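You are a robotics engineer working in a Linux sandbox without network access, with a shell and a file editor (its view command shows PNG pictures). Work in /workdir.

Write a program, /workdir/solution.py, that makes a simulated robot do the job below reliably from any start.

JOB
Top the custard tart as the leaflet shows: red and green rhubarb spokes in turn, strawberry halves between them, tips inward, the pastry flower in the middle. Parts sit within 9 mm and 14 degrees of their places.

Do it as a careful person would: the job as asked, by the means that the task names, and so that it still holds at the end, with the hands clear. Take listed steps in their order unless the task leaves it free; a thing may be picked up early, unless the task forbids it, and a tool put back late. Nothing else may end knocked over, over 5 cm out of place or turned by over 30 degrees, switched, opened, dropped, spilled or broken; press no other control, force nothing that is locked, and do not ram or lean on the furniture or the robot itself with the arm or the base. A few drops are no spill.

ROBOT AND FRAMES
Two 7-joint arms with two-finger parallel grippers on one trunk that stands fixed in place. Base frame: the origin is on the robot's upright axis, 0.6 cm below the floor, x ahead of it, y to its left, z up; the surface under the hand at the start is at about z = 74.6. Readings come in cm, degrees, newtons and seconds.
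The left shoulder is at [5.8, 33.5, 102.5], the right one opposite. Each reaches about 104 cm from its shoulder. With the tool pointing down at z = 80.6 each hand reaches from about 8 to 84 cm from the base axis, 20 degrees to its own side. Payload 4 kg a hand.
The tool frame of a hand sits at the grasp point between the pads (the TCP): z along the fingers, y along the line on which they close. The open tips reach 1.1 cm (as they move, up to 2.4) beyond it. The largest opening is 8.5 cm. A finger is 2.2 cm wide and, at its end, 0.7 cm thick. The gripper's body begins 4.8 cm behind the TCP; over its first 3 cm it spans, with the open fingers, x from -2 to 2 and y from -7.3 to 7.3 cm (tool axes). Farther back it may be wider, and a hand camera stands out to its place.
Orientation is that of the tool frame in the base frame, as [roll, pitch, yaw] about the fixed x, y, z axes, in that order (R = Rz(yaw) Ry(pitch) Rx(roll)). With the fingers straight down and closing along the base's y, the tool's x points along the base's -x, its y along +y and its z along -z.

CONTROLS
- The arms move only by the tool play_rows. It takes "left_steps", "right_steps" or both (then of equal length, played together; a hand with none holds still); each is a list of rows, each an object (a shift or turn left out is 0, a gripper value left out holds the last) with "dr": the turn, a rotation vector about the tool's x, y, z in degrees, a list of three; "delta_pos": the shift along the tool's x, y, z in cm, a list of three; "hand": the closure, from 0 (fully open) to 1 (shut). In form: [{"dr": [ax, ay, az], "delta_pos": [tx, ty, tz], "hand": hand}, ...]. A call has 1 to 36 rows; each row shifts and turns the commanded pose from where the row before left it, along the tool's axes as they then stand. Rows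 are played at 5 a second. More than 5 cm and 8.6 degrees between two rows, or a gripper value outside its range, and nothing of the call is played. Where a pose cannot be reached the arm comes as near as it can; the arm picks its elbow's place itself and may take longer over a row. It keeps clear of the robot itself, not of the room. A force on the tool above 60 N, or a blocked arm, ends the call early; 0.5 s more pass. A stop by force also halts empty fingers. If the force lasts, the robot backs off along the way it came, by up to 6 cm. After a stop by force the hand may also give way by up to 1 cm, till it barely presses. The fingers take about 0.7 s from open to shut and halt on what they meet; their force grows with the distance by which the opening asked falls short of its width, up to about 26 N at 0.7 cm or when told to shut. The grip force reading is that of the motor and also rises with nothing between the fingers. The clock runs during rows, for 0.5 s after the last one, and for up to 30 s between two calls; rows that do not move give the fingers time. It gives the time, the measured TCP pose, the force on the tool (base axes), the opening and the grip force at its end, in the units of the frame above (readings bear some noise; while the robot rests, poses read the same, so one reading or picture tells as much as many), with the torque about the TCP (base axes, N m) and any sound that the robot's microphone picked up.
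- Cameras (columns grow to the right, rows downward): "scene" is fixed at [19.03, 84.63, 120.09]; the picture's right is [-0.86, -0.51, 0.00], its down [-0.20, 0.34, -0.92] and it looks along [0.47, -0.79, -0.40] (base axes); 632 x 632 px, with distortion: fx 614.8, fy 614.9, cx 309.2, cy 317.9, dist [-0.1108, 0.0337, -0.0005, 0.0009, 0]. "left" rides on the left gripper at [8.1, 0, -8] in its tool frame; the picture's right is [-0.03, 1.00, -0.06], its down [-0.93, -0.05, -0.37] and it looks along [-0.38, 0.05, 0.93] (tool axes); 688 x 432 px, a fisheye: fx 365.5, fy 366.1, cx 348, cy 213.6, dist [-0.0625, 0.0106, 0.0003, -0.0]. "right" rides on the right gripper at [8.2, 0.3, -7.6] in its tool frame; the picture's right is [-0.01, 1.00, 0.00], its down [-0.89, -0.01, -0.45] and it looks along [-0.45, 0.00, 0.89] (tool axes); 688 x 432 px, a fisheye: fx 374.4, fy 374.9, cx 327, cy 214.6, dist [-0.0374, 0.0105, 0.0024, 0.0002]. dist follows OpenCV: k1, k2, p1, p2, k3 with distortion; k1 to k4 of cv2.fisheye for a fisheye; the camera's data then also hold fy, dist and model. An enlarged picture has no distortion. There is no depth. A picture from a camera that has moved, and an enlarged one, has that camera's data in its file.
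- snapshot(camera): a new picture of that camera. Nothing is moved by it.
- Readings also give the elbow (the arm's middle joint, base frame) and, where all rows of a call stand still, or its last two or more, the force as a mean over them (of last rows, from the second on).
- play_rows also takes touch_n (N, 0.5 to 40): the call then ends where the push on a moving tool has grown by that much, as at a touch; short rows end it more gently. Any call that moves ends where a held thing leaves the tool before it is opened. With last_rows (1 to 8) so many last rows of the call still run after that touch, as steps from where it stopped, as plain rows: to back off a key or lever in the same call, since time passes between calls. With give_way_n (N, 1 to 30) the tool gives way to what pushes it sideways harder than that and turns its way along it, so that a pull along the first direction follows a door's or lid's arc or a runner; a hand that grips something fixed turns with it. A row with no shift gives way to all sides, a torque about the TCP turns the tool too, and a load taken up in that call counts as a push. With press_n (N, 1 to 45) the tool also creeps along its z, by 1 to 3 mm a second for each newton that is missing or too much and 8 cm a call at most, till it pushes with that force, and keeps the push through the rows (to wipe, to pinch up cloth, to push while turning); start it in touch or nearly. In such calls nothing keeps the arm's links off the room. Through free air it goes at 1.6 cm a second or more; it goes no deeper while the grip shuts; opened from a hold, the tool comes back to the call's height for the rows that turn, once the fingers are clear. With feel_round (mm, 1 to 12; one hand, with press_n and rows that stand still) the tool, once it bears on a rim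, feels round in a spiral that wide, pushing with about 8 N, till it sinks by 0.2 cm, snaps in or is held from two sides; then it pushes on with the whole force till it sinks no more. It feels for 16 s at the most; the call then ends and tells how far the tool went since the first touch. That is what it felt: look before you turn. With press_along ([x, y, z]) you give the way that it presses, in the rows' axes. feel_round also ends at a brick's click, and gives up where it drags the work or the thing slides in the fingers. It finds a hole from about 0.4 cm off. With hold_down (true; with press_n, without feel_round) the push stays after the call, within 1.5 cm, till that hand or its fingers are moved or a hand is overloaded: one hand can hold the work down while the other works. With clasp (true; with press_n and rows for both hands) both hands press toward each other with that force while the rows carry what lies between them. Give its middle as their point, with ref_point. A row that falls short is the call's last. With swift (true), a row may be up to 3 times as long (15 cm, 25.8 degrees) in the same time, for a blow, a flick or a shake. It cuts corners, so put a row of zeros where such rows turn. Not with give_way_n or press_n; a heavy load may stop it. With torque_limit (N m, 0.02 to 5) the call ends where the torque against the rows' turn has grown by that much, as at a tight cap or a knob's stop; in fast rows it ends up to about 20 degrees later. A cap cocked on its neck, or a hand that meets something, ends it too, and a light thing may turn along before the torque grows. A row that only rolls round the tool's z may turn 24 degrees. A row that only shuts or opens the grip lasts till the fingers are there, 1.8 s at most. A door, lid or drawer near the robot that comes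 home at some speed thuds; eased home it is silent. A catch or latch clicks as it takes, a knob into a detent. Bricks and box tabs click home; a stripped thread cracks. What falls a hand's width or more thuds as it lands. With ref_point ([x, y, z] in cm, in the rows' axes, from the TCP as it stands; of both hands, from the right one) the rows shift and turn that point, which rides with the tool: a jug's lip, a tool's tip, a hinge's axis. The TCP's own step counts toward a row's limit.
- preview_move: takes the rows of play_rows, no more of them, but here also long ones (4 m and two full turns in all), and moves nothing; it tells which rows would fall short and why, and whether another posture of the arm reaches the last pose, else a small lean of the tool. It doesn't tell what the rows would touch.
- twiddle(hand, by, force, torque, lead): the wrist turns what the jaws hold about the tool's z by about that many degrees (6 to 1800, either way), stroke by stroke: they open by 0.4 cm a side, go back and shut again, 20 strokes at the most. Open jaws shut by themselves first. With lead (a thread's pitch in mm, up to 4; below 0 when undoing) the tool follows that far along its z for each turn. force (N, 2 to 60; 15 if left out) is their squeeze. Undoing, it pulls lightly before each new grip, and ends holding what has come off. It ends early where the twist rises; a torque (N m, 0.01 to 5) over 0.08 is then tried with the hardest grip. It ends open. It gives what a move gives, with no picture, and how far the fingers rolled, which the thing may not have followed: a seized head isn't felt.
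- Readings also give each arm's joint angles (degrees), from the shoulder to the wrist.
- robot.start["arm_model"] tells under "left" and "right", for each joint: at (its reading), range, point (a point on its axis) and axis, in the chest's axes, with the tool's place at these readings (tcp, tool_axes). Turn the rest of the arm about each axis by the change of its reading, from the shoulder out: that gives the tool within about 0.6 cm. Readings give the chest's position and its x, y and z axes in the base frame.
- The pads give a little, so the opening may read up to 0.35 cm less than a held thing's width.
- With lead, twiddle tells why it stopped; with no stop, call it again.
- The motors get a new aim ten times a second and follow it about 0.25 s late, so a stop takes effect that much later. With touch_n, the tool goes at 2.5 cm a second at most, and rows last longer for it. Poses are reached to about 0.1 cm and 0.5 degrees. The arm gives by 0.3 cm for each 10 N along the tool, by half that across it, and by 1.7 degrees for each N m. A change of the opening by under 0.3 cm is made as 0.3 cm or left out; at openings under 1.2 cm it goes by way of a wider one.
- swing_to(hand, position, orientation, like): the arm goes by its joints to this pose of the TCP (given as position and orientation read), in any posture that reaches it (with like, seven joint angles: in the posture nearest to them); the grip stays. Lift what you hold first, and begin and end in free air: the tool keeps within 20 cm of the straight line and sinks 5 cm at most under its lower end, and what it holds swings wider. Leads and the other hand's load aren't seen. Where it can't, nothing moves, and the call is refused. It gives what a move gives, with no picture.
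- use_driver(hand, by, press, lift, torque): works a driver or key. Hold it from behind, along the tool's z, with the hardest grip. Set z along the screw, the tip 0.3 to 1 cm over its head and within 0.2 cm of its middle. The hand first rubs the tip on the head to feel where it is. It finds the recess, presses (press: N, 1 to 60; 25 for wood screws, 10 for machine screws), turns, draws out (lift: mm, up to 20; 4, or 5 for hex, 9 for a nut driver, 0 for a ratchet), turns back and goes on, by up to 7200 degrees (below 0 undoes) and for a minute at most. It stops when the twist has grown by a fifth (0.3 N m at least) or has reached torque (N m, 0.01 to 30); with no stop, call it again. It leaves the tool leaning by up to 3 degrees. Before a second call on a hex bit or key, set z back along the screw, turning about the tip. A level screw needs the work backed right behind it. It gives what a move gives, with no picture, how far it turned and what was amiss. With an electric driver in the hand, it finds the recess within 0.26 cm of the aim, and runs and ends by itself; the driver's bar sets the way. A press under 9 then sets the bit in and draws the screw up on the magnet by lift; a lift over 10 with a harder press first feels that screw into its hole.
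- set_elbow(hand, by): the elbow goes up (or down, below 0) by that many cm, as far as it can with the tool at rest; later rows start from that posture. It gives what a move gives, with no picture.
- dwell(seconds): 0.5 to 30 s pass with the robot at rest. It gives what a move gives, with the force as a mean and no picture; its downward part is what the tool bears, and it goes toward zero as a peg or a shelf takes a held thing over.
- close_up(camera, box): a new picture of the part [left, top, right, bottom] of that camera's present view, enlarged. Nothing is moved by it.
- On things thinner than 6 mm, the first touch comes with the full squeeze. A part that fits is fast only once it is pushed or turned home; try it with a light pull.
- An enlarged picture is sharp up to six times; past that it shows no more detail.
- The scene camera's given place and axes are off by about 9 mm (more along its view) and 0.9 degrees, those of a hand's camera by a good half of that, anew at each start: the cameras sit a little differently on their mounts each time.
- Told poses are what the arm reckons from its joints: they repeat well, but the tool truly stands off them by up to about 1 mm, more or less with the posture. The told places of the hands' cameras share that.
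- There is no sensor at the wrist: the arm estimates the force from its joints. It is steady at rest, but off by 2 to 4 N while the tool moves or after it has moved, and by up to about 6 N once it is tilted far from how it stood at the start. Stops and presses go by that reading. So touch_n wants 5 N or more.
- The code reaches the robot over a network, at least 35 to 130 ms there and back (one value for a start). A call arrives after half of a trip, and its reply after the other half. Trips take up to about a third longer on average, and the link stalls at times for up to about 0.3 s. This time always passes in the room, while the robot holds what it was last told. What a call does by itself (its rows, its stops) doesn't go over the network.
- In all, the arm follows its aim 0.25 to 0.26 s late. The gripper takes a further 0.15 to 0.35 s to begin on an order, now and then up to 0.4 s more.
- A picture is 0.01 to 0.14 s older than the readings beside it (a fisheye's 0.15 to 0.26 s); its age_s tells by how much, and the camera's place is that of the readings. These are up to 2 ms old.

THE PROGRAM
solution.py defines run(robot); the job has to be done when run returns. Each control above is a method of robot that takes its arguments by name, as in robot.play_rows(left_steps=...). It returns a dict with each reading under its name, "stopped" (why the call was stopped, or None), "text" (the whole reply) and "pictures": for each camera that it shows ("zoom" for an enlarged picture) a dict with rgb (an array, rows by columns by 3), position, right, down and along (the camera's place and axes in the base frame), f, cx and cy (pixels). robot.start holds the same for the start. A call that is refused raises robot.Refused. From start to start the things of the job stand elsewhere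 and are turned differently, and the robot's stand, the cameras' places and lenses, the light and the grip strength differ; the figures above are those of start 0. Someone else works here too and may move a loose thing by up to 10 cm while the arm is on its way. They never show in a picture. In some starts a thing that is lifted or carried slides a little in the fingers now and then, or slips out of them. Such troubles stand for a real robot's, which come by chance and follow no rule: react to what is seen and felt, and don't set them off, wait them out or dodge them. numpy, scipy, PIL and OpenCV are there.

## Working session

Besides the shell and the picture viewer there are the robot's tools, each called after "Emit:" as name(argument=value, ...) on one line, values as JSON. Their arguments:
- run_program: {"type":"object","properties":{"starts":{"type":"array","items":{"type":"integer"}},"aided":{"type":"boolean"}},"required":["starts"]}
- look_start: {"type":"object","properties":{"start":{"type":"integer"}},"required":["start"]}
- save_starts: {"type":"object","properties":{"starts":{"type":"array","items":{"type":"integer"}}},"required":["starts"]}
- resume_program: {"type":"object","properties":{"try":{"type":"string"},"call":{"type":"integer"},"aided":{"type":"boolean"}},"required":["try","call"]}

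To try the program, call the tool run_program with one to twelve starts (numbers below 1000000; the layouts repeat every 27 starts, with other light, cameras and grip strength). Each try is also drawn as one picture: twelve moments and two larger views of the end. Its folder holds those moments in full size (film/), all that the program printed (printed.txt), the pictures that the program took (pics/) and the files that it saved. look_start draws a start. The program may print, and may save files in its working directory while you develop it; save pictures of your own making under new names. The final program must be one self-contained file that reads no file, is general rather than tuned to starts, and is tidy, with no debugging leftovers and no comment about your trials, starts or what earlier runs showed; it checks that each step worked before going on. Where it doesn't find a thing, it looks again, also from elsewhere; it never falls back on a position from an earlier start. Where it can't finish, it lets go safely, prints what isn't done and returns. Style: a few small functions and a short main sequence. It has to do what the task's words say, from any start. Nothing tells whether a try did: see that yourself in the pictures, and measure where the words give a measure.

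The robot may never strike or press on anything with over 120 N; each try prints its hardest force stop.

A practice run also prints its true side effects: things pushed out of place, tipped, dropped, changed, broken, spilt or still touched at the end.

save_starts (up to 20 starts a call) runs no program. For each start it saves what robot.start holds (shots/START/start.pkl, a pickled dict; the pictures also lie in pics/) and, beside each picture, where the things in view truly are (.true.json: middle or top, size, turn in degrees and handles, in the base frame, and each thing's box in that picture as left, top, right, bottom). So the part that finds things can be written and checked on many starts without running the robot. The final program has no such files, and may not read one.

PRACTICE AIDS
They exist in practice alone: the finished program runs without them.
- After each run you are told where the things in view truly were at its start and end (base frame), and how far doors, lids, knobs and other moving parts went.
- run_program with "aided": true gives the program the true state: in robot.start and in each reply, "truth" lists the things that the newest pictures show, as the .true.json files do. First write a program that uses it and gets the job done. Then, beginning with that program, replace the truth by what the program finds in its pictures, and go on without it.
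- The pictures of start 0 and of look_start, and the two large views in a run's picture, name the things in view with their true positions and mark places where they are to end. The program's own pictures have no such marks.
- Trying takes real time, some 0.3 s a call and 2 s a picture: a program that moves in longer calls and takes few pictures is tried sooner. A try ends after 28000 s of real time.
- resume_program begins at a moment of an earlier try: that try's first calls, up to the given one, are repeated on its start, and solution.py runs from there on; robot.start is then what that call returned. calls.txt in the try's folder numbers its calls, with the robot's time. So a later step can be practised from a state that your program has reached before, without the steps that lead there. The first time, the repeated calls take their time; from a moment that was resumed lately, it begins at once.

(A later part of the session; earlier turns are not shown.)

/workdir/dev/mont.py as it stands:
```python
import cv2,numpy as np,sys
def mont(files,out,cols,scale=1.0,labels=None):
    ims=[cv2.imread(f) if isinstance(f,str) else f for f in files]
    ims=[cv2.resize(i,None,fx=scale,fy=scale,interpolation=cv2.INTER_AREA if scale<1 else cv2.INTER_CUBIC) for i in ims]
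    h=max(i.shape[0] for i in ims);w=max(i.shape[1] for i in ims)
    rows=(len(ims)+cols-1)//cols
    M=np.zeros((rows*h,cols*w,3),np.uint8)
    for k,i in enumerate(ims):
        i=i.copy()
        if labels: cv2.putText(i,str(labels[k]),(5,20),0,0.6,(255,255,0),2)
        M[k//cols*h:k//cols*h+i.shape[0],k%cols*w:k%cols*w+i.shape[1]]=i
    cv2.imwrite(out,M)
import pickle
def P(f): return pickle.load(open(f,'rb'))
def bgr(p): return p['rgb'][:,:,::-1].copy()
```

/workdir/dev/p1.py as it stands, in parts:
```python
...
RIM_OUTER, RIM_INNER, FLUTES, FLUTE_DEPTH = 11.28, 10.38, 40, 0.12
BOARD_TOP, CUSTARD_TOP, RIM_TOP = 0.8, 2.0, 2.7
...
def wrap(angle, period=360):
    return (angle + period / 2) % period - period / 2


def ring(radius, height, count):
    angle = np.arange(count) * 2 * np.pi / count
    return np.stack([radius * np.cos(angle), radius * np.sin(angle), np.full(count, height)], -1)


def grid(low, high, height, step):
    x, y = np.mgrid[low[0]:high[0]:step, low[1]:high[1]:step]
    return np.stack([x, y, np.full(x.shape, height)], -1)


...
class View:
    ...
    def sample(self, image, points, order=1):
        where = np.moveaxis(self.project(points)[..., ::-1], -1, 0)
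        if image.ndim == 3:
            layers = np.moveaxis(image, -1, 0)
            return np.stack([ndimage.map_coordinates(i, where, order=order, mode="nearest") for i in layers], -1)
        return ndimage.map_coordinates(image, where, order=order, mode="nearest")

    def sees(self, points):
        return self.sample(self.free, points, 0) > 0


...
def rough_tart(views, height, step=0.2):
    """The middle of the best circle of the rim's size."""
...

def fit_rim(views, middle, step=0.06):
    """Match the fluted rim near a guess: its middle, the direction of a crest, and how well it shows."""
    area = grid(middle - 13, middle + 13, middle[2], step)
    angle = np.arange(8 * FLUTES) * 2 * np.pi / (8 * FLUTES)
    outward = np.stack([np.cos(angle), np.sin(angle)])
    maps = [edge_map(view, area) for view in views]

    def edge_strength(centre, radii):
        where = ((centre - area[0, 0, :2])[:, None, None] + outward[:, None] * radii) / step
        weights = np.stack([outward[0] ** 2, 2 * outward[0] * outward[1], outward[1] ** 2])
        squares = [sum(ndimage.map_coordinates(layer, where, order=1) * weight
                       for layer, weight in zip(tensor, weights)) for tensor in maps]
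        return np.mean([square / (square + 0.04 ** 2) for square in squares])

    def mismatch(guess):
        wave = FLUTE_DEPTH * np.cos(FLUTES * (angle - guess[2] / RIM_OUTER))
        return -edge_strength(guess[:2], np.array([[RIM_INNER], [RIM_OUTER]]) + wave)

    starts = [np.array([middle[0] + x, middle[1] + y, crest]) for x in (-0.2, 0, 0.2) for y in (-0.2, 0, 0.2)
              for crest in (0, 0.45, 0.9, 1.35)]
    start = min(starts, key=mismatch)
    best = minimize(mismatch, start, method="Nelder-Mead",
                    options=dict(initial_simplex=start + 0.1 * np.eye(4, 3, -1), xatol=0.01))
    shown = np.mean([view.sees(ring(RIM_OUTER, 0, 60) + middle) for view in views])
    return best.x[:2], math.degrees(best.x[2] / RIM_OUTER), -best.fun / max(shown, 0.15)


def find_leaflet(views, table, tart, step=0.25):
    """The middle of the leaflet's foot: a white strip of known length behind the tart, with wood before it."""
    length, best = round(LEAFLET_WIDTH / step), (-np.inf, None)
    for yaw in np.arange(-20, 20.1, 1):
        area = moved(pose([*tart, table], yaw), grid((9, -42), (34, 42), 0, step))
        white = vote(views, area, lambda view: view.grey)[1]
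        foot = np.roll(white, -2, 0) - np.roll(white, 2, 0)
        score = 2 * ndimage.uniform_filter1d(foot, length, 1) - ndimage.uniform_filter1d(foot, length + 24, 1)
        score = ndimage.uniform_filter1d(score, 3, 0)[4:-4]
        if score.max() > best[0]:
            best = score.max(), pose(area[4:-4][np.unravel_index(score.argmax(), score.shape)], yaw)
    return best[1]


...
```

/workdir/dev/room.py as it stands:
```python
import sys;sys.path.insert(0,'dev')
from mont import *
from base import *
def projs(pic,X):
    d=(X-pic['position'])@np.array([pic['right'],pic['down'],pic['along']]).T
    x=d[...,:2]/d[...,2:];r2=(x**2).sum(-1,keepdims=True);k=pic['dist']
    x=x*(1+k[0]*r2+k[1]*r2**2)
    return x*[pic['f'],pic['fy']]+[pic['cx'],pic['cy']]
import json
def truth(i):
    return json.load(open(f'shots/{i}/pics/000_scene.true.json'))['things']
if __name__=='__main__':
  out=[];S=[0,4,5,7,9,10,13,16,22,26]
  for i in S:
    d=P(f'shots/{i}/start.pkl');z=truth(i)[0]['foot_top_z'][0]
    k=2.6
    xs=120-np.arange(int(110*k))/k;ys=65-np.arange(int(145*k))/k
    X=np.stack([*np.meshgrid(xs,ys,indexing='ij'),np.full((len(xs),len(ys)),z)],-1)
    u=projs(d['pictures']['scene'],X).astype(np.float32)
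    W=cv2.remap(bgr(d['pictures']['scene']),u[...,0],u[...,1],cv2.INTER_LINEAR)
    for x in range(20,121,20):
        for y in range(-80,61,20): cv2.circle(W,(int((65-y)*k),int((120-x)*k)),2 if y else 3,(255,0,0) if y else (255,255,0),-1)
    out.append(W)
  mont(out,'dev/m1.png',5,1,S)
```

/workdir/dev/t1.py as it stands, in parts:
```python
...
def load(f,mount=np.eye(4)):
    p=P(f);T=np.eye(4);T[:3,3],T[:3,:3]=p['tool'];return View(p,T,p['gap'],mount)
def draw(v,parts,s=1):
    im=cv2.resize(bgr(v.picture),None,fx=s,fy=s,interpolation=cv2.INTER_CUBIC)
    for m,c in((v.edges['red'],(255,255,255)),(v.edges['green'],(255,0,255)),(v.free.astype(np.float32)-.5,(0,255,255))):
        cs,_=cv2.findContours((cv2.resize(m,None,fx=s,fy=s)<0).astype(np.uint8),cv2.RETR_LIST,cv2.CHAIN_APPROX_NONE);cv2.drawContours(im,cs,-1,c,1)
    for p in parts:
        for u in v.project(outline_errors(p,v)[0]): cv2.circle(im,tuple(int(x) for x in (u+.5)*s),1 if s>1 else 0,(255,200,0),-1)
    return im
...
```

View /workdir/dev/m1.png

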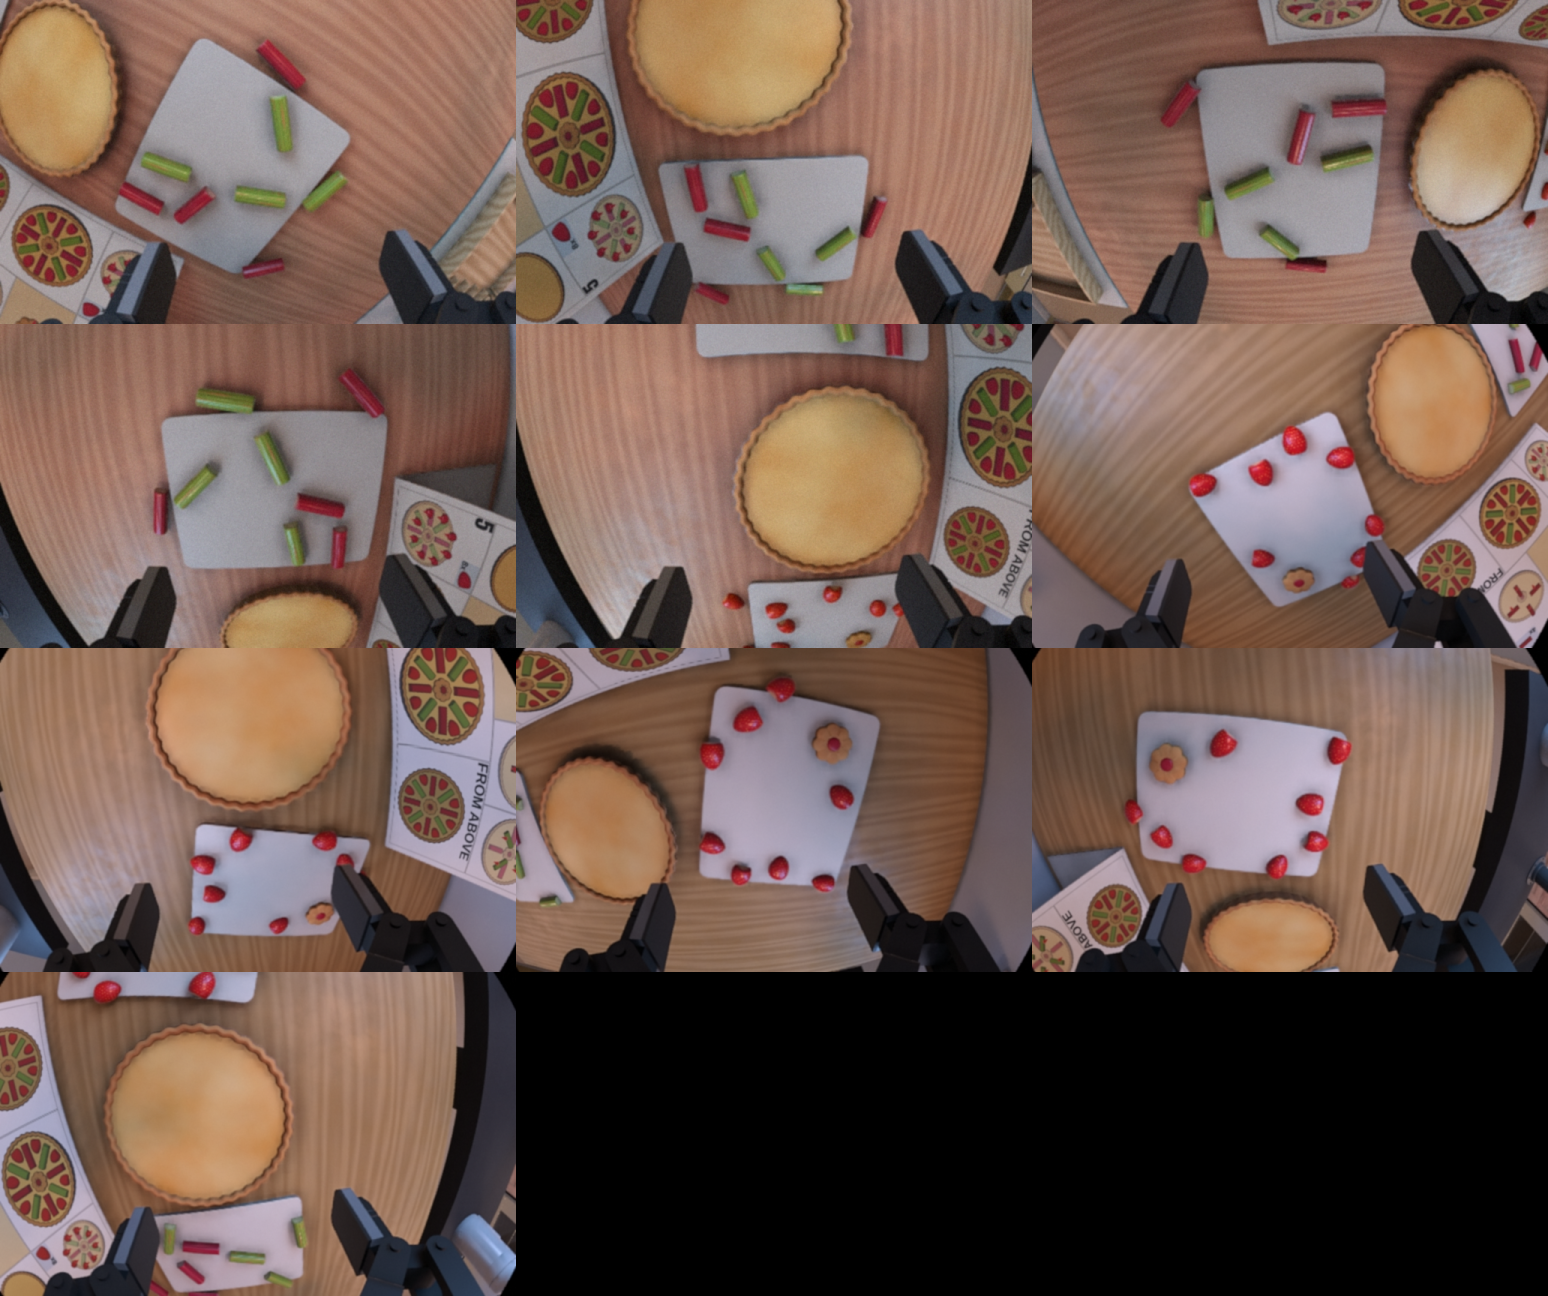

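```bash
cd /workdir && export OMP_NUM_THREADS=1 && cat > dev/t2.py <<'EOF'
import sys;sys.path.insert(0,'dev')
from t1 import *
M=P('dev/mounts.pkl')
def custard_edge(view, middle):
    outward, radii = ring(1, 0, 6 * FLUTES), np.arange(-1.3, 1.3, 0.04) + RIM_INNER
    points = middle + radii[:, None, None] * outward
    points[:, outward @ (view.eye - middle) > RIM_INNER+K, 2] += RIM_TOP - CUSTARD_TOP
    slope = ndimage.gaussian_filter1d(view.sample(view.log[..., 1], points), 2, axis=0, order=1)
    edge = points[slope.argmin(0), np.arange(len(outward))]
    clear = view.sees(points).all(0) & (view.sample(np.minimum(*view.edges.values()), points[:30]).min(0) > 1)
    return edge[clear & (slope.min(0)<-0.01), :2]
def fit_rim2(views, middle):
    middle=np.array(middle)
    for _ in range(3):
        x, y = (np.vstack([custard_edge(view, middle) for view in views]) - middle[:2]).T
        angle = np.arctan2(y, x)
        waves = np.stack([np.cos(angle), np.sin(angle), np.cos(FLUTES * angle), np.sin(FLUTES * angle),np.ones(len(x))], -1)
        best = least_squares(lambda v: waves @ v + RIM_INNER - np.hypot(x, y), np.zeros(5), loss="cauchy", f_scale=0.1)
        middle[:2] += best.x[:2]
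    return middle, math.degrees(math.atan2(best.x[3], best.x[2])) / FLUTES, np.mean(abs(best.fun) < 0.15),len(x),np.hypot(*best.x[2:4]),best.x[4]
K=float(sys.argv[1])
for d in sorted(glob.glob('runs/006*')):
    i=int(d.split('start')[1]);T=truth(i);z=T[0]['foot_top_z'][0]
    for h in('left','right'):
        V=[load(f'{d}/{h}{k}.pkl',M[i,h]) for k in range(5)]
        c=rough_tart(V,z+RIM_TOP);c[2]=z+2;c4=rough_tart(V[4:],z+2.3)
        s=f"{i} {h[0]} {c[:2]-T[0]['centre'][:2]} {c4[:2]-T[0]['centre'][:2]}"
        for W in (V,V[4:]):
            m,cr,q,n,a,r=fit_rim2(W,c)
            s+=f" | {m[:2]-T[0]['centre'][:2]} {wrap(cr-T[0]['yaw'],9):.1f} q{q:.2f} n{n} a{a:.2f} r{r:.2f}"
        print(s)
EOF
python dev/t2.py 0
```

```text
1 l [0.5 0.7] [0.1 0.9] | [0.09 0.71] 1.2 q0.42 n703 a0.04 r0.50 | [0.09 0.66] 0.7 q0.66 n210 a0.07 r0.45
1 r [ 0.5 -0.1] [ 0.5 -0.1] | [-0.1  0.1] 0.2 q0.60 n989 a0.09 r-0.04 | [0.39 0.08] 0.4 q0.59 n199 a0.08 r0.40
10 l [0.5 0.4] [0.1 0. ] | [ 0.08 -0.01] 0.4 q0.59 n999 a0.08 r0.05 | [0.09 0.12] 0.5 q0.75 n203 a0.10 r0.04
10 r [ 0.5 -0.2] [ 0.5 -0.2] | [ 0.34 -0.49] 0.5 q0.42 n742 a0.05 r0.48 | [ 0.19 -0.47] 0.7 q0.51 n207 a0.07 r0.43
13 l [0.5 0.4] [-0.1  0.6] | [-0.05  0.  ] 0.1 q0.69 n1103 a0.08 r0.00 | [0.02 0.03] 0.2 q0.90 n157 a0.10 r-0.01
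13 r [ 0.5 -0.6] [-0.1 -1. ] | [ 0.03 -0.79] -0.7 q0.52 n400 a0.07 r0.44 | [-0.01 -0.75] -0.0 q0.68 n202 a0.07 r0.44
2 l [0.2 0.7] [0.2 0.7] | [0.32 0.52] -0.0 q0.49 n915 a0.05 r0.51 | [0.15 0.61] -0.6 q0.55 n240 a0.07 r0.44
2 r [ 0.4 -0.1] [0.4 0.1] | [ 0.51 -0.04] -0.8 q0.42 n1060 a0.05 r0.54 | [ 0.54 -0.12] -0.4 q0.56 n240 a0.08 r0.52
22 l [0.5 0.2] [0.1 0. ] | [0.39 0.33] 0.4 q0.44 n1014 a0.08 r0.56 | [ 0.06 -0.02] 0.3 q0.70 n216 a0.10 r0.08
22 r [ 0.5 -0.2] [0.5 0.2] | [ 0.31 -0.59] 0.4 q0.37 n785 a0.05 r0.46 | [ 0.2  -0.57] -0.2 q0.60 n210 a0.08 r0.43
23 l [0.4 0.7] [0.2 0.7] | [0.29 0.56] -0.7 q0.49 n943 a0.03 r0.46 | [0.32 0.46] -0.5 q0.58 n240 a0.06 r0.42
23 r [ 0.6 -0.3] [ 0.6 -0.1] | [ 0.47 -0.5 ] 0.6 q0.37 n860 a0.04 r0.35 | [ 0.05 -0.03] -0.4 q0.70 n240 a0.09 r-0.07
24 l [0.4 0.5] [0.6 0.1] | [0.28 0.53] 0.0 q0.45 n1019 a0.06 r0.51 | [0.55 0.28] -0.1 q0.62 n214 a0.08 r0.52
24 r [ 0.4 -0.7] [0.6 0.1] | [ 0.26 -0.69] 0.2 q0.38 n974 a0.06 r0.46 | [ 0.12 -0.65] 0.4 q0.53 n207 a0.06 r0.41
26 l [0.3 0.4] [0.3 0.4] | [0.2  0.39] -0.5 q0.46 n1016 a0.05 r0.47 | [0.15 0.34] -0.4 q0.60 n220 a0.06 r0.49
26 r [0.5 0. ] [0.1 0.6] | [ 0.41 -0.21] -0.1 q0.43 n1008 a0.06 r0.47 | [0.32 0.4 ] -0.6 q0.52 n240 a0.08 r0.49
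3 l [0.5 0.4] [0.1 0.6] | [0.47 0.38] 0.4 q0.49 n880 a0.07 r0.49 | [0.32 0.46] 0.3 q0.56 n240 a0.07 r0.44
3 r [ 0.7 -0.2] [0.5 0. ] | [ 0.53 -0.45] 0.2 q0.43 n888 a0.05 r0.46 | [ 0.36 -0.49] 0.6 q0.52 n240 a0.08 r0.43
4 l [0.3 0.5] [0.3 0.5] | [0.26 0.54] -0.8 q0.42 n939 a0.04 r0.44 | [0.22 0.48] -0.6 q0.59 n225 a0.07 r0.43
4 r [0.5 0.1] [0.5 0.3] | [0.05 0.02] -0.1 q0.62 n954 a0.09 r-0.01 | [ 0.06 -0.  ] -0.1 q0.80 n240 a0.10 r-0.02
7 l [0.1 0.8] [0.3 0.8] | [0.28 0.53] 0.3 q0.53 n569 a0.04 r0.48 | [0.22 0.57] 0.3 q0.57 n204 a0.04 r0.52
7 r [0.5 0.2] [0.3 0.8] | [0.01 0.16] 0.5 q0.57 n1089 a0.09 r0.04 | [0.04 0.09] 0.4 q0.59 n205 a0.10 r0.01
9 l [0.3 0.6] [-0.1  0.6] | [ 0.03 -0.1 ] 0.0 q0.64 n1064 a0.08 r0.05 | [0.07 0.03] 0.2 q0.63 n240 a0.02 r0.08
9 r [ 0.5 -0.4] [ 0.5 -0.4] | [ 0.16 -0.65] -0.3 q0.37 n753 a0.07 r0.51 | [-0.07 -0.13] 0.1 q0.71 n213 a0.09 r-0.02
```

```bash
cd /workdir && export OMP_NUM_THREADS=1 && cat > dev/t3.py <<'EOF'
import sys;sys.path.insert(0,'dev')
from t1 import *
M=P('dev/mounts.pkl')
out=[]
for i,h in ((1,'left'),(2,'right'),(13,'right'),(24,'left'),(26,'right'),(9,'left'),(22,'right'),(7,'left')):
    d=f'runs/006_start{i}';T=truth(i);z=T[0]['foot_top_z'][0]
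    v=load(f'{d}/{h}4.pkl',M[i,h])
    pts=np.array([*T[0]['centre'][:2],z+2])+np.arange(8.5,13.5,0.05)[:,None,None]*ring(1,0,1300)
    im=v.sample(v.picture['rgb'].astype(float),pts)[...,::-1].astype(np.uint8).copy()
    im[int((10.38-8.5)/.05),::12]=(255,0,0)
    out.append(im)
mont(out,'dev/m1.png',1)
EOF
python dev/t3.py
```

```text
(no output)
```

View /workdir/dev/m1.png

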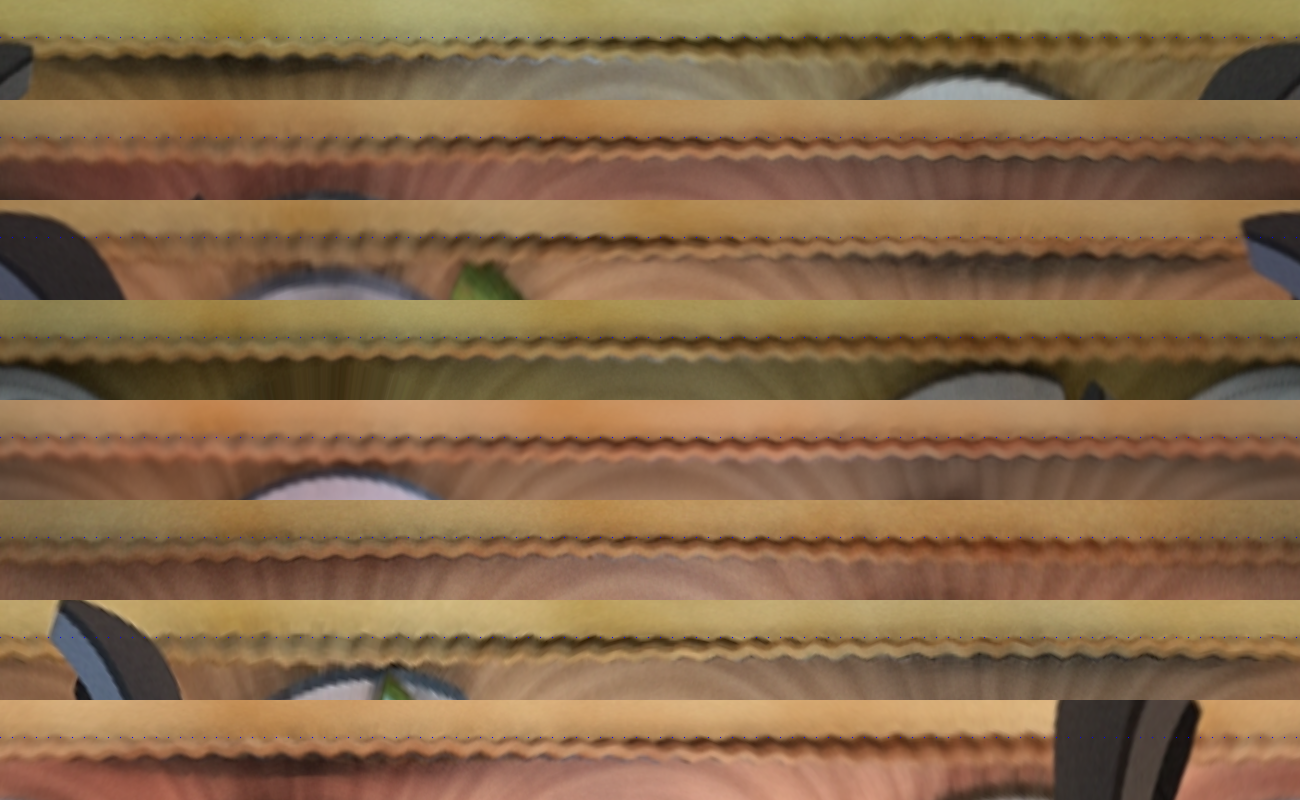

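```bash
cd /workdir && export OMP_NUM_THREADS=1 && cat > dev/t2.py <<'EOF'
import sys;sys.path.insert(0,'dev')
from t1 import *
M=P('dev/mounts.pkl')
def fit_rim2(views, middle):
    outward = ring(1, 0, 6 * FLUTES + 1)
    angle = np.arctan2(outward[:, 1], outward[:, 0])

    def mismatch(guess):
        wave = FLUTE_DEPTH * np.cos(FLUTES * (angle - guess[2] / RIM_OUTER))
        radii = np.add.outer(np.add.outer([RIM_INNER, RIM_OUTER], [-0.08, 0.08]), wave)
        steps = []
        for view in views:
            points = radii[..., None] * outward + middle + [*guess[:2], RIM_TOP - CUSTARD_TOP]
            points[0, :, outward @ (view.eye - middle) < RIM_INNER, 2] = middle[2]
            brightness = view.sample(view.log[..., 1], points)
            steps += list((brightness[:, 0] - brightness[:, 1])[view.sees(points[:, 0])])
        return -np.tanh(np.array(steps) / 0.15).sum() / max(len(steps), 4 * FLUTES)

    shifts = np.arange(-1.2, 1.3, 0.3)
    start = np.array(min(itertools.product(shifts, shifts, (0, 0.6, 1.2)), key=mismatch))
    best = minimize(mismatch, start, method="Nelder-Mead",
                    options=dict(initial_simplex=start + 0.15 * np.eye(4, 3, -1), xatol=0.01))
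    return middle + [*best.x[:2], 0], math.degrees(best.x[2] / RIM_OUTER), -best.fun
for d in sorted(glob.glob('runs/006*')):
    i=int(d.split('start')[1]);T=truth(i);z=T[0]['foot_top_z'][0]
    for h in('left','right'):
        V=[load(f'{d}/{h}{k}.pkl',M[i,h]) for k in range(5)]
        c=rough_tart(V,z+RIM_TOP);c[2]=z+2
        s=f"{i} {h[0]} {c[:2]-T[0]['centre'][:2]}"
        for W,cc in ((V,c),(V[4:],c),(V[1:2],c),(V[4:],c+[3,0,0])):
            t=time.time();m,cr,q=fit_rim2(W,cc)
            s+=f" | {m[:2]-T[0]['centre'][:2]} {wrap(cr-T[0]['yaw'],9):.1f} q{q:.2f}"
        print(s,'%.1f'%(time.time()-t))
EOF
python dev/t2.py
```

```text
1 l [0.5 0.7] | [-0.09  0.15] 0.3 q0.50 | [-0.06  0.19] 0.6 q0.61 | [-0.15  0.06] -0.2 q0.73 | [1.14 0.28] -3.1 q0.22 0.1
1 r [ 0.5 -0.1] | [-0.14  0.08] 0.2 q0.52 | [-0.16  0.13] 0.3 q0.54 | [-0.13  0.11] 0.2 q0.61 | [ 3.79 -1.29] 1.8 q0.06 0.1
10 l [0.5 0.4] | [0.   0.02] 0.3 q0.56 | [0.04 0.13] 0.5 q0.67 | [-0.   -0.11] 0.4 q0.62 | [ 1.03 -0.57] -3.3 q0.16 0.1
10 r [ 0.5 -0.2] | [-0.08 -0.01] 0.4 q0.49 | [-0.1  -0.05] 0.6 q0.57 | [-0.12  0.13] 0.6 q0.74 | [2.32 1.05] 2.7 q0.08 0.1
13 l [0.5 0.4] | [-0.07  0.03] 0.2 q0.47 | [-0.04  0.08] 0.2 q0.51 | [-0.11 -0.01] 0.0 q0.52 | [4.79 0.72] -3.8 q0.03 0.1
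13 r [ 0.5 -0.6] | [-0.03 -0.24] -0.5 q0.47 | [-0.02 -0.29] -0.1 q0.56 | [ 0.02 -0.1 ] -0.4 q0.12 | [ 1.18 -0.28] 3.9 q0.17 0.1
2 l [0.2 0.7] | [-0.08  0.08] -0.2 q0.56 | [-0.1   0.11] -0.2 q0.62 | [-0.1  -0.04] -0.4 q0.71 | [ 2.49 -0.42] -3.5 q0.09 0.1
2 r [ 0.4 -0.1] | [-0.09 -0.03] -0.5 q0.52 | [-0.09 -0.11] -0.4 q0.70 | [-0.12  0.17] -0.2 q0.70 | [2.52 0.5 ] -3.7 q0.08 0.1
22 l [0.5 0.2] | [-0.01 -0.1 ] 0.3 q0.57 | [0.01 0.01] 0.1 q0.71 | [-0.   -0.21] 0.5 q0.70 | [1.23 0.49] -2.8 q0.19 0.1
22 r [ 0.5 -0.2] | [-0.09 -0.09] 0.2 q0.49 | [-0.08 -0.16] 0.2 q0.64 | [-0.11  0.  ] 0.5 q0.79 | [4.54 0.73] 0.1 q0.07 0.1
23 l [0.4 0.7] | [-0.05  0.04] -0.4 q0.47 | [-0.04  0.05] -0.3 q0.53 | [-0.03 -0.06] -0.4 q0.66 | [ 1.01 -0.22] -0.5 q0.15 0.1
23 r [ 0.6 -0.3] | [-0.03 -0.02] -0.3 q0.35 | [-0.    0.02] -0.2 q0.50 | [-0.07  0.05] -0.6 q0.47 | [4.04 0.89] 1.4 q0.04 0.1
24 l [0.4 0.5] | [-0.13  0.06] 0.2 q0.57 | [-0.07  0.04] 0.2 q0.69 | [-0.17 -0.07] 0.0 q0.76 | [3.26 0.89] 1.4 q0.08 0.1
24 r [ 0.4 -0.7] | [-0.13 -0.12] 0.1 q0.47 | [-0.14 -0.19] -0.1 q0.62 | [-0.16  0.02] 0.3 q0.84 | [3.35 0.16] -0.1 q0.08 0.1
26 l [0.3 0.4] | [-0.17 -0.07] -0.3 q0.56 | [-0.16 -0.07] -0.2 q0.63 | [-0.22 -0.17] -0.6 q0.73 | [ 0.95 -0.02] -0.7 q0.22 0.1
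26 r [0.5 0. ] | [-0.15 -0.08] -0.3 q0.52 | [-0.13 -0.06] -0.3 q0.61 | [-0.15  0.06] -0.1 q0.63 | [2.85 0.33] -2.8 q0.07 0.1
3 l [0.5 0.4] | [ 0.03 -0.02] 0.3 q0.59 | [ 0.06 -0.01] 0.5 q0.65 | [ 0.03 -0.13] 0.3 q0.73 | [ 1.21 -0.17] 4.5 q0.19 0.1
3 r [ 0.7 -0.2] | [ 0.01 -0.08] 0.4 q0.55 | [ 0.01 -0.11] 0.5 q0.65 | [-0.    0.09] 0.6 q0.75 | [ 4.42 -1.42] -0.4 q0.07 0.1
4 l [0.3 0.5] | [-0.01  0.02] -0.0 q0.48 | [-0.  0.] -0.2 q0.54 | [-0.06 -0.09] -0.3 q0.55 | [ 1.76 -0.47] 2.3 q0.07 0.1
4 r [0.5 0.1] | [ 0.03 -0.04] -0.2 q0.48 | [ 0.06 -0.  ] 0.1 q0.53 | [0.02 0.12] 0.2 q0.55 | [1.65 1.17] -0.1 q0.10 0.1
7 l [0.1 0.8] | [-0.1   0.03] 0.3 q0.53 | [-0.11  0.15] 0.5 q0.56 | [-0.12 -0.04] 0.2 q0.73 | [1.01 0.13] 3.5 q0.24 0.1
7 r [0.5 0.2] | [-0.06  0.07] 0.3 q0.54 | [-0.    0.03] 0.3 q0.62 | [-0.05  0.15] 0.4 q0.59 | [ 2.51 -0.28] -3.2 q0.08 0.1
9 l [0.3 0.6] | [-0.03 -0.05] -0.1 q0.51 | [ 0.01 -0.01] 0.1 q0.61 | [-0.03 -0.18] -0.1 q0.55 | [3.97 0.9 ] 1.4 q0.05 0.1
9 r [ 0.5 -0.4] | [-0.07 -0.09] 0.1 q0.43 | [-0.08 -0.13] 0.2 q0.50 | [-0.1   0.06] 0.4 q0.68 | [ 3.56 -0.7 ] -3.4 q0.05 0.1
```

```bash
cd /workdir && export OMP_NUM_THREADS=1 && python - <<'EOF'
s=open('dev/p1.py').read()
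a=s.index('def fit_rim(');b=s.index('def find_leaflet(')
new='''def fit_rim(views, middle):
    """Match both edges of the fluted rim near a guess: its middle, a crest's direction, and how well it shows."""
    outward = ring(1, 0, 6 * FLUTES + 1)
    angle = np.arctan2(outward[:, 1], outward[:, 0])

    def mismatch(guess):
        wave = FLUTE_DEPTH * np.cos(FLUTES * (angle - guess[2] / RIM_OUTER))
        radii = np.add.outer(np.add.outer([RIM_INNER, RIM_OUTER], [-0.08, 0.08]), wave)
        darkening = []
        for view in views:
            points = radii[..., None] * outward + middle + [*guess[:2], RIM_TOP - CUSTARD_TOP]
            points[0, :, outward @ (view.eye - middle) < RIM_INNER, 2] = middle[2]      # the wall's foot shows
            brightness = view.sample(view.log[..., 1], points)
            darkening += list((brightness[:, 0] - brightness[:, 1])[view.sees(points[:, 0])])
        return -np.tanh(np.array(darkening) / 0.15).sum() / max(len(darkening), 4 * FLUTES)

    shifts = np.arange(-1.2, 1.3, 0.3)
    start = np.array(min(itertools.product(shifts, shifts, (0, 0.6, 1.2)), key=mismatch))
    best = minimize(mismatch, start, method="Nelder-Mead",
                    options=dict(initial_simplex=start + 0.15 * np.eye(4, 3, -1), xatol=0.01))
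    return middle + [*best.x[:2], 0], math.degrees(best.x[2] / RIM_OUTER), -best.fun


'''
open('dev/p1.py','w').write(s[:a]+new+s[b:])
EOF
ls runs/003_start0 runs/004_start0 runs/005_start0; cat dev/plan.py | head -50; ls runs/005_start0/pics | head -50
```

```text
runs/003_start0:
calls.txt
film
film.png
pics
printed.txt
solution.py

runs/004_start0:
calls.txt
film
film.png
fing_0.pkl
fing_10.pkl
fing_2.pkl
fing_4.pkl
fing_5.pkl
fing_6.pkl
fing_7.pkl
fing_8.pkl
fing_9.pkl
flower_side.pkl
flower_side_full.pkl
flower_top.pkl
flower_top_full.pkl
pics
plan.pkl
plan_full.pkl
printed.txt
rhub_end.pkl
rhub_end_full.pkl
rhub_top.pkl
rhub_top_full.pkl
solution.py
straw_side.pkl
straw_side_full.pkl
straw_top.pkl
straw_top2.pkl
straw_top2_full.pkl
straw_top_full.pkl
tart.pkl
tart_full.pkl

runs/005_start0:
calls.txt
end.pkl
film
film.png
held59.pkl
held60.pkl
held63.pkl
held65.pkl
held67.pkl
pics
printed.txt
solution.py
import sys;sys.path.insert(0,'dev')
from mont import *
from base import *
from scipy.optimize import least_squares
p=P('runs/004_start0/plan.pkl');im=p['rgb'][::-1,::-1].astype(float)
im=cv2.GaussianBlur(im,(0,0),0.8)
r,g,b=im.transpose(2,0,1)
red=(r>2.2*g)&(r>55);gr=(g>r*1.02)&(g>1.4*b)&(g>40)
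C=[]
for m,k in((red,'r'),(gr,'g')):
    n,lab,st,ce=cv2.connectedComponentsWithStats(m.astype(np.uint8))
    for i in range(1,n):
        if st[i,4]>400 and ce[i,0]>250: C.append((k,ce[i],st[i,4]))
c0=[c for c in C if c[2]<1000][0][1]
src=[];dst=[];S=[]
for k,c,a in C:
    an=np.degrees(np.arctan2(*(c-c0)[::-1]))
    if a>3000:
        an=np.radians(round(an/45)*45);src.append(c);dst.append([np.cos(an),np.sin(an)])
src.append(c0);dst.append([0,0])
H,_=cv2.findHomography(np.array(src),np.array(dst)*6.3*40+500)
for k,c,a in C:
    q=(cv2.perspectiveTransform(c[None,None],H)[0,0]-500)/40;print(k,a,np.hypot(*q).round(3),np.degrees(np.arctan2(q[1],q[0])).round(1))
W=cv2.warpPerspective(bgr(p)[::-1,::-1].copy(),H,(1000,1000),flags=cv2.INTER_CUBIC)
W=np.clip(W*1.6,0,255).astype(np.uint8)
G=W.mean(2)
ang=np.radians(np.arange(40,320,.5));rr=np.arange(10.9,11.9,.01)
from scipy.ndimage import map_coordinates
pr=map_coordinates(G,[500+40*np.outer(np.sin(ang),rr),500+40*np.outer(np.cos(ang),rr)],order=1);ro=rr[pr.argmin(1)]
print('outer',ro.mean(),np.percentile(ro,[3,97]))
for n in range(30,50): 
    z=np.mean((ro-ro.mean())*np.exp(1j*n*ang))
    if abs(z)>.02: print(n,2*abs(z),np.degrees(np.angle(z)))
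rr=np.arange(9.9,10.6,.01)
pr=map_coordinates(G,[500+40*np.outer(np.sin(ang),rr),500+40*np.outer(np.cos(ang),rr)],order=1);ro=rr[pr.argmin(1)]
print('inner',ro.mean(),np.percentile(ro,[3,97]))
for i in range(1,12):
    for a in (180,180+22.5):
        cv2.circle(W,(int(500+40*i*np.cos(np.radians(a))),int(500+40*i*np.sin(np.radians(a)))),2,(255,255,0),-1)
cv2.imwrite('dev/m1.png',W)
000_left.json
000_left.png
000_right.json
000_right.png
000_scene.json
000_scene.png
029_right.json
029_right.png
045_right.json
045_right.png
064_right.json
064_right.png
081_left.json
081_left.png
099_left.json
099_left.png
106_left.json
106_left.png
```

```bash
cd /workdir && export OMP_NUM_THREADS=1 && python -c "
import sys;sys.path.insert(0,'dev')
from t1 import *
ims=[draw(load(f'runs/005_start0/{n}.pkl'),[]) for n in 'held59 held60 held63 held65 held67 end'.split()]
ims+=[bgr(P('runs/004_start0/flower_side.pkl'))[:432,:688],bgr(P('runs/004_start0/fing_7.pkl'))]
mont(ims,'dev/m1.png',2,1)
"; sed -n '/^def run/,$p' runs/005_start0/solution.py
```

```text
def run(robot):
    L=A(robot,'left');R=A(robot,'right')
    L.swing([42,30,90],down(90))
    R.swing([42,-15,88],down(-90))
    for g in (1.8,2.8,4,6):
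        R.go([42,-15,77.6],down(-90),H(g),still=3)
        R.go([42,-15,76],v=0.1,touch_n=5,still=0)
        R.go(R.pose()[0],still=3)
    R.go([42,-15,85])
    def test(a,c,yaw,w,z,gaps,dest):
        a.swing([*c,z+6],down(yaw))
        a.go([*c,z+2],down(yaw),H(w+1.0),still=3)
        a.go([*c,z],down(yaw),v=1)
        for g in gaps: a.grip(H(g))
        a.go([*c,z+6],v=2)
        a.snap('held%d'%dest[0])
        a.swing([*dest[:2],z+7],down(dest[2]))
        a.go([*dest[:2],z+2.3],v=2)
        a.go([*dest[:2],z+1.6],v=.3)
        a.grip(H(w+.5))
        a.go([*dest[:2],z+8],v=2)
    test(R,(65-.5*.37,-18.2-.5*.93),68-180,2.8,77.85,[3.0,2.7],(59,-1,-90))
    test(R,(61.1-.5*.94,-29.5+.5*.34),160,2.8,77.85,[3.1,2.8,2.5],(63,-3,-90))
    test(R,(69.9+.5,-20.1),177,2.8,77.85,[2.9,2.6,2.3,2.0,0],(67,-3,-90))
    R.swing([42,-20,88],down(-90))
    test(L,(64.6,35.7),128,1.8,77.95,[2.0,1.7],(60,8,90))
    test(L,(57.2,40.3),119,1.8,77.95,[2.1,1.8,1.5,1.2,0],(65,9,90))
    L.snap('end')
```

View /workdir/dev/m1.png

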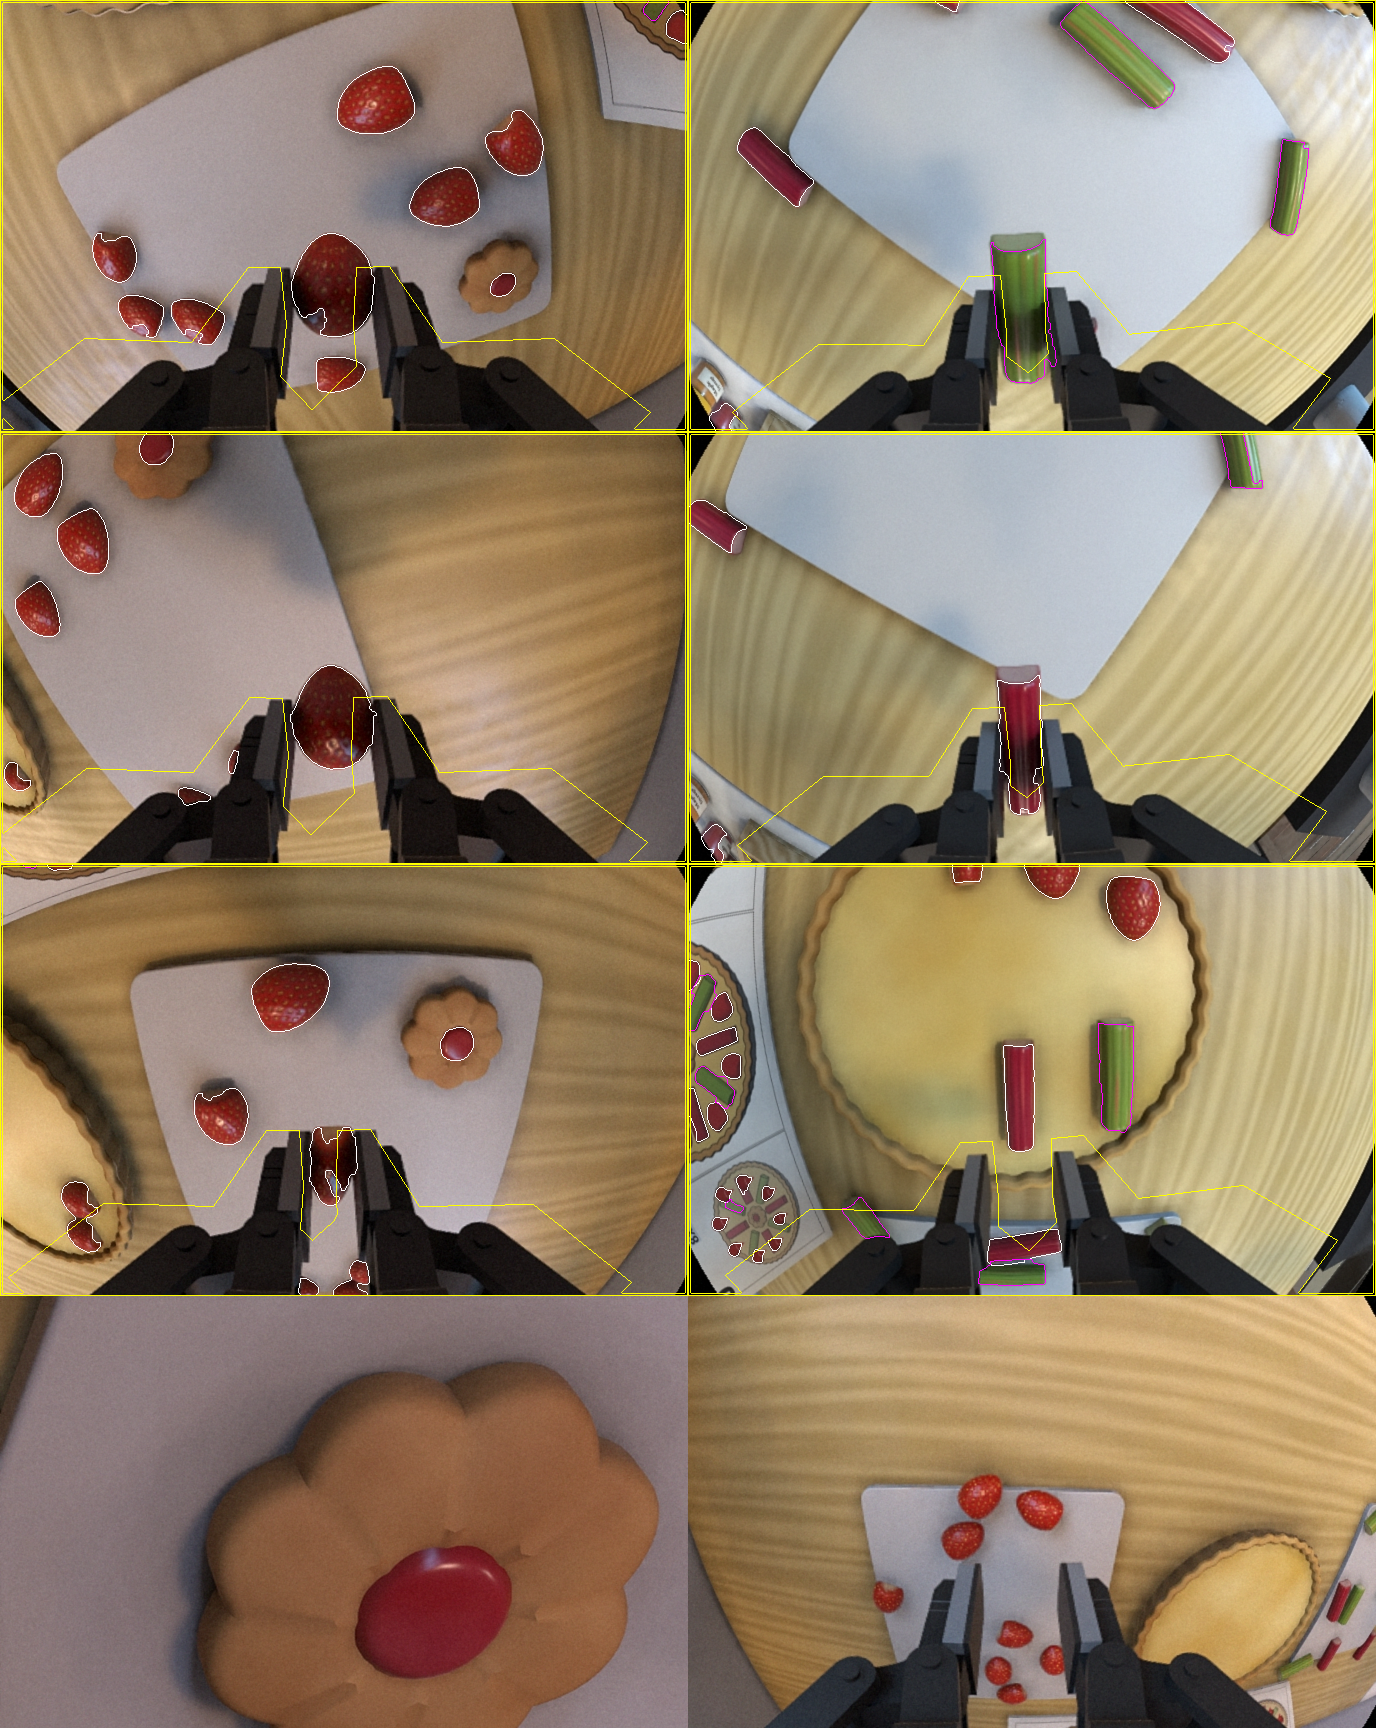

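```bash
cd /workdir && export OMP_NUM_THREADS=1 && cat > dev/t3.py <<'EOF'
import sys;sys.path.insert(0,'dev')
from t1 import *
M=P('dev/mounts.pkl')
am=P('shots/0/start.pkl')['arm_model']
for h in('left','right'):
    a=am[h]; print([j['range'] for j in (a['joints'] if isinstance(a,dict) else a)])
print([truth(i)[0]['yaw'] for i in range(27)])
rel=np.array([np.array(t['centre'])-truth(i)[0]['centre'] for i in range(27) for t in truth(i)[1:]]);print(rel.min(0),rel.max(0))
out=[];L=[]
for d in sorted(glob.glob('runs/006*')):
    i=int(d.split('start')[1]);T=truth(i);z=T[0]['foot_top_z'][0];c=T[0]['centre']
    V=[load(f'{d}/{h}{k}.pkl',M[i,h]) for h in('left','right') for k in (0,1,2,3)]
    a=grid((c[0]-42,c[1]-75),(c[0]+34,c[1]+75),z,0.3)[::-1,::-1]
    ims=np.array([v.sample(v.picture['rgb'].astype(float),a) for v in V]);w=np.array([v.sees(a)/np.linalg.norm(a-v.eye,axis=-1) for v in V])
    im=np.take_along_axis(ims,w.argmax(0)[None,...,None],0)[0]*(w.max(0)>0)[...,None]
    im=im[...,::-1].astype(np.uint8).copy()
    for y in(-55,-45,45,55): im[::6,int((75-y)/.3)]=(255,255,0)
    out.append(im);L.append(i)
mont(out,'dev/m1.png',3,1,L)
EOF
python dev/t3.py
```

```text
Traceback (most recent call last):
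  File "/workdir/dev/t3.py", line 6, in <module>
    a=am[h]; print([j['range'] for j in (a['joints'] if isinstance(a,dict) else a)])
                                         ~^^^^^^^^^^
KeyError: 'joints'
```

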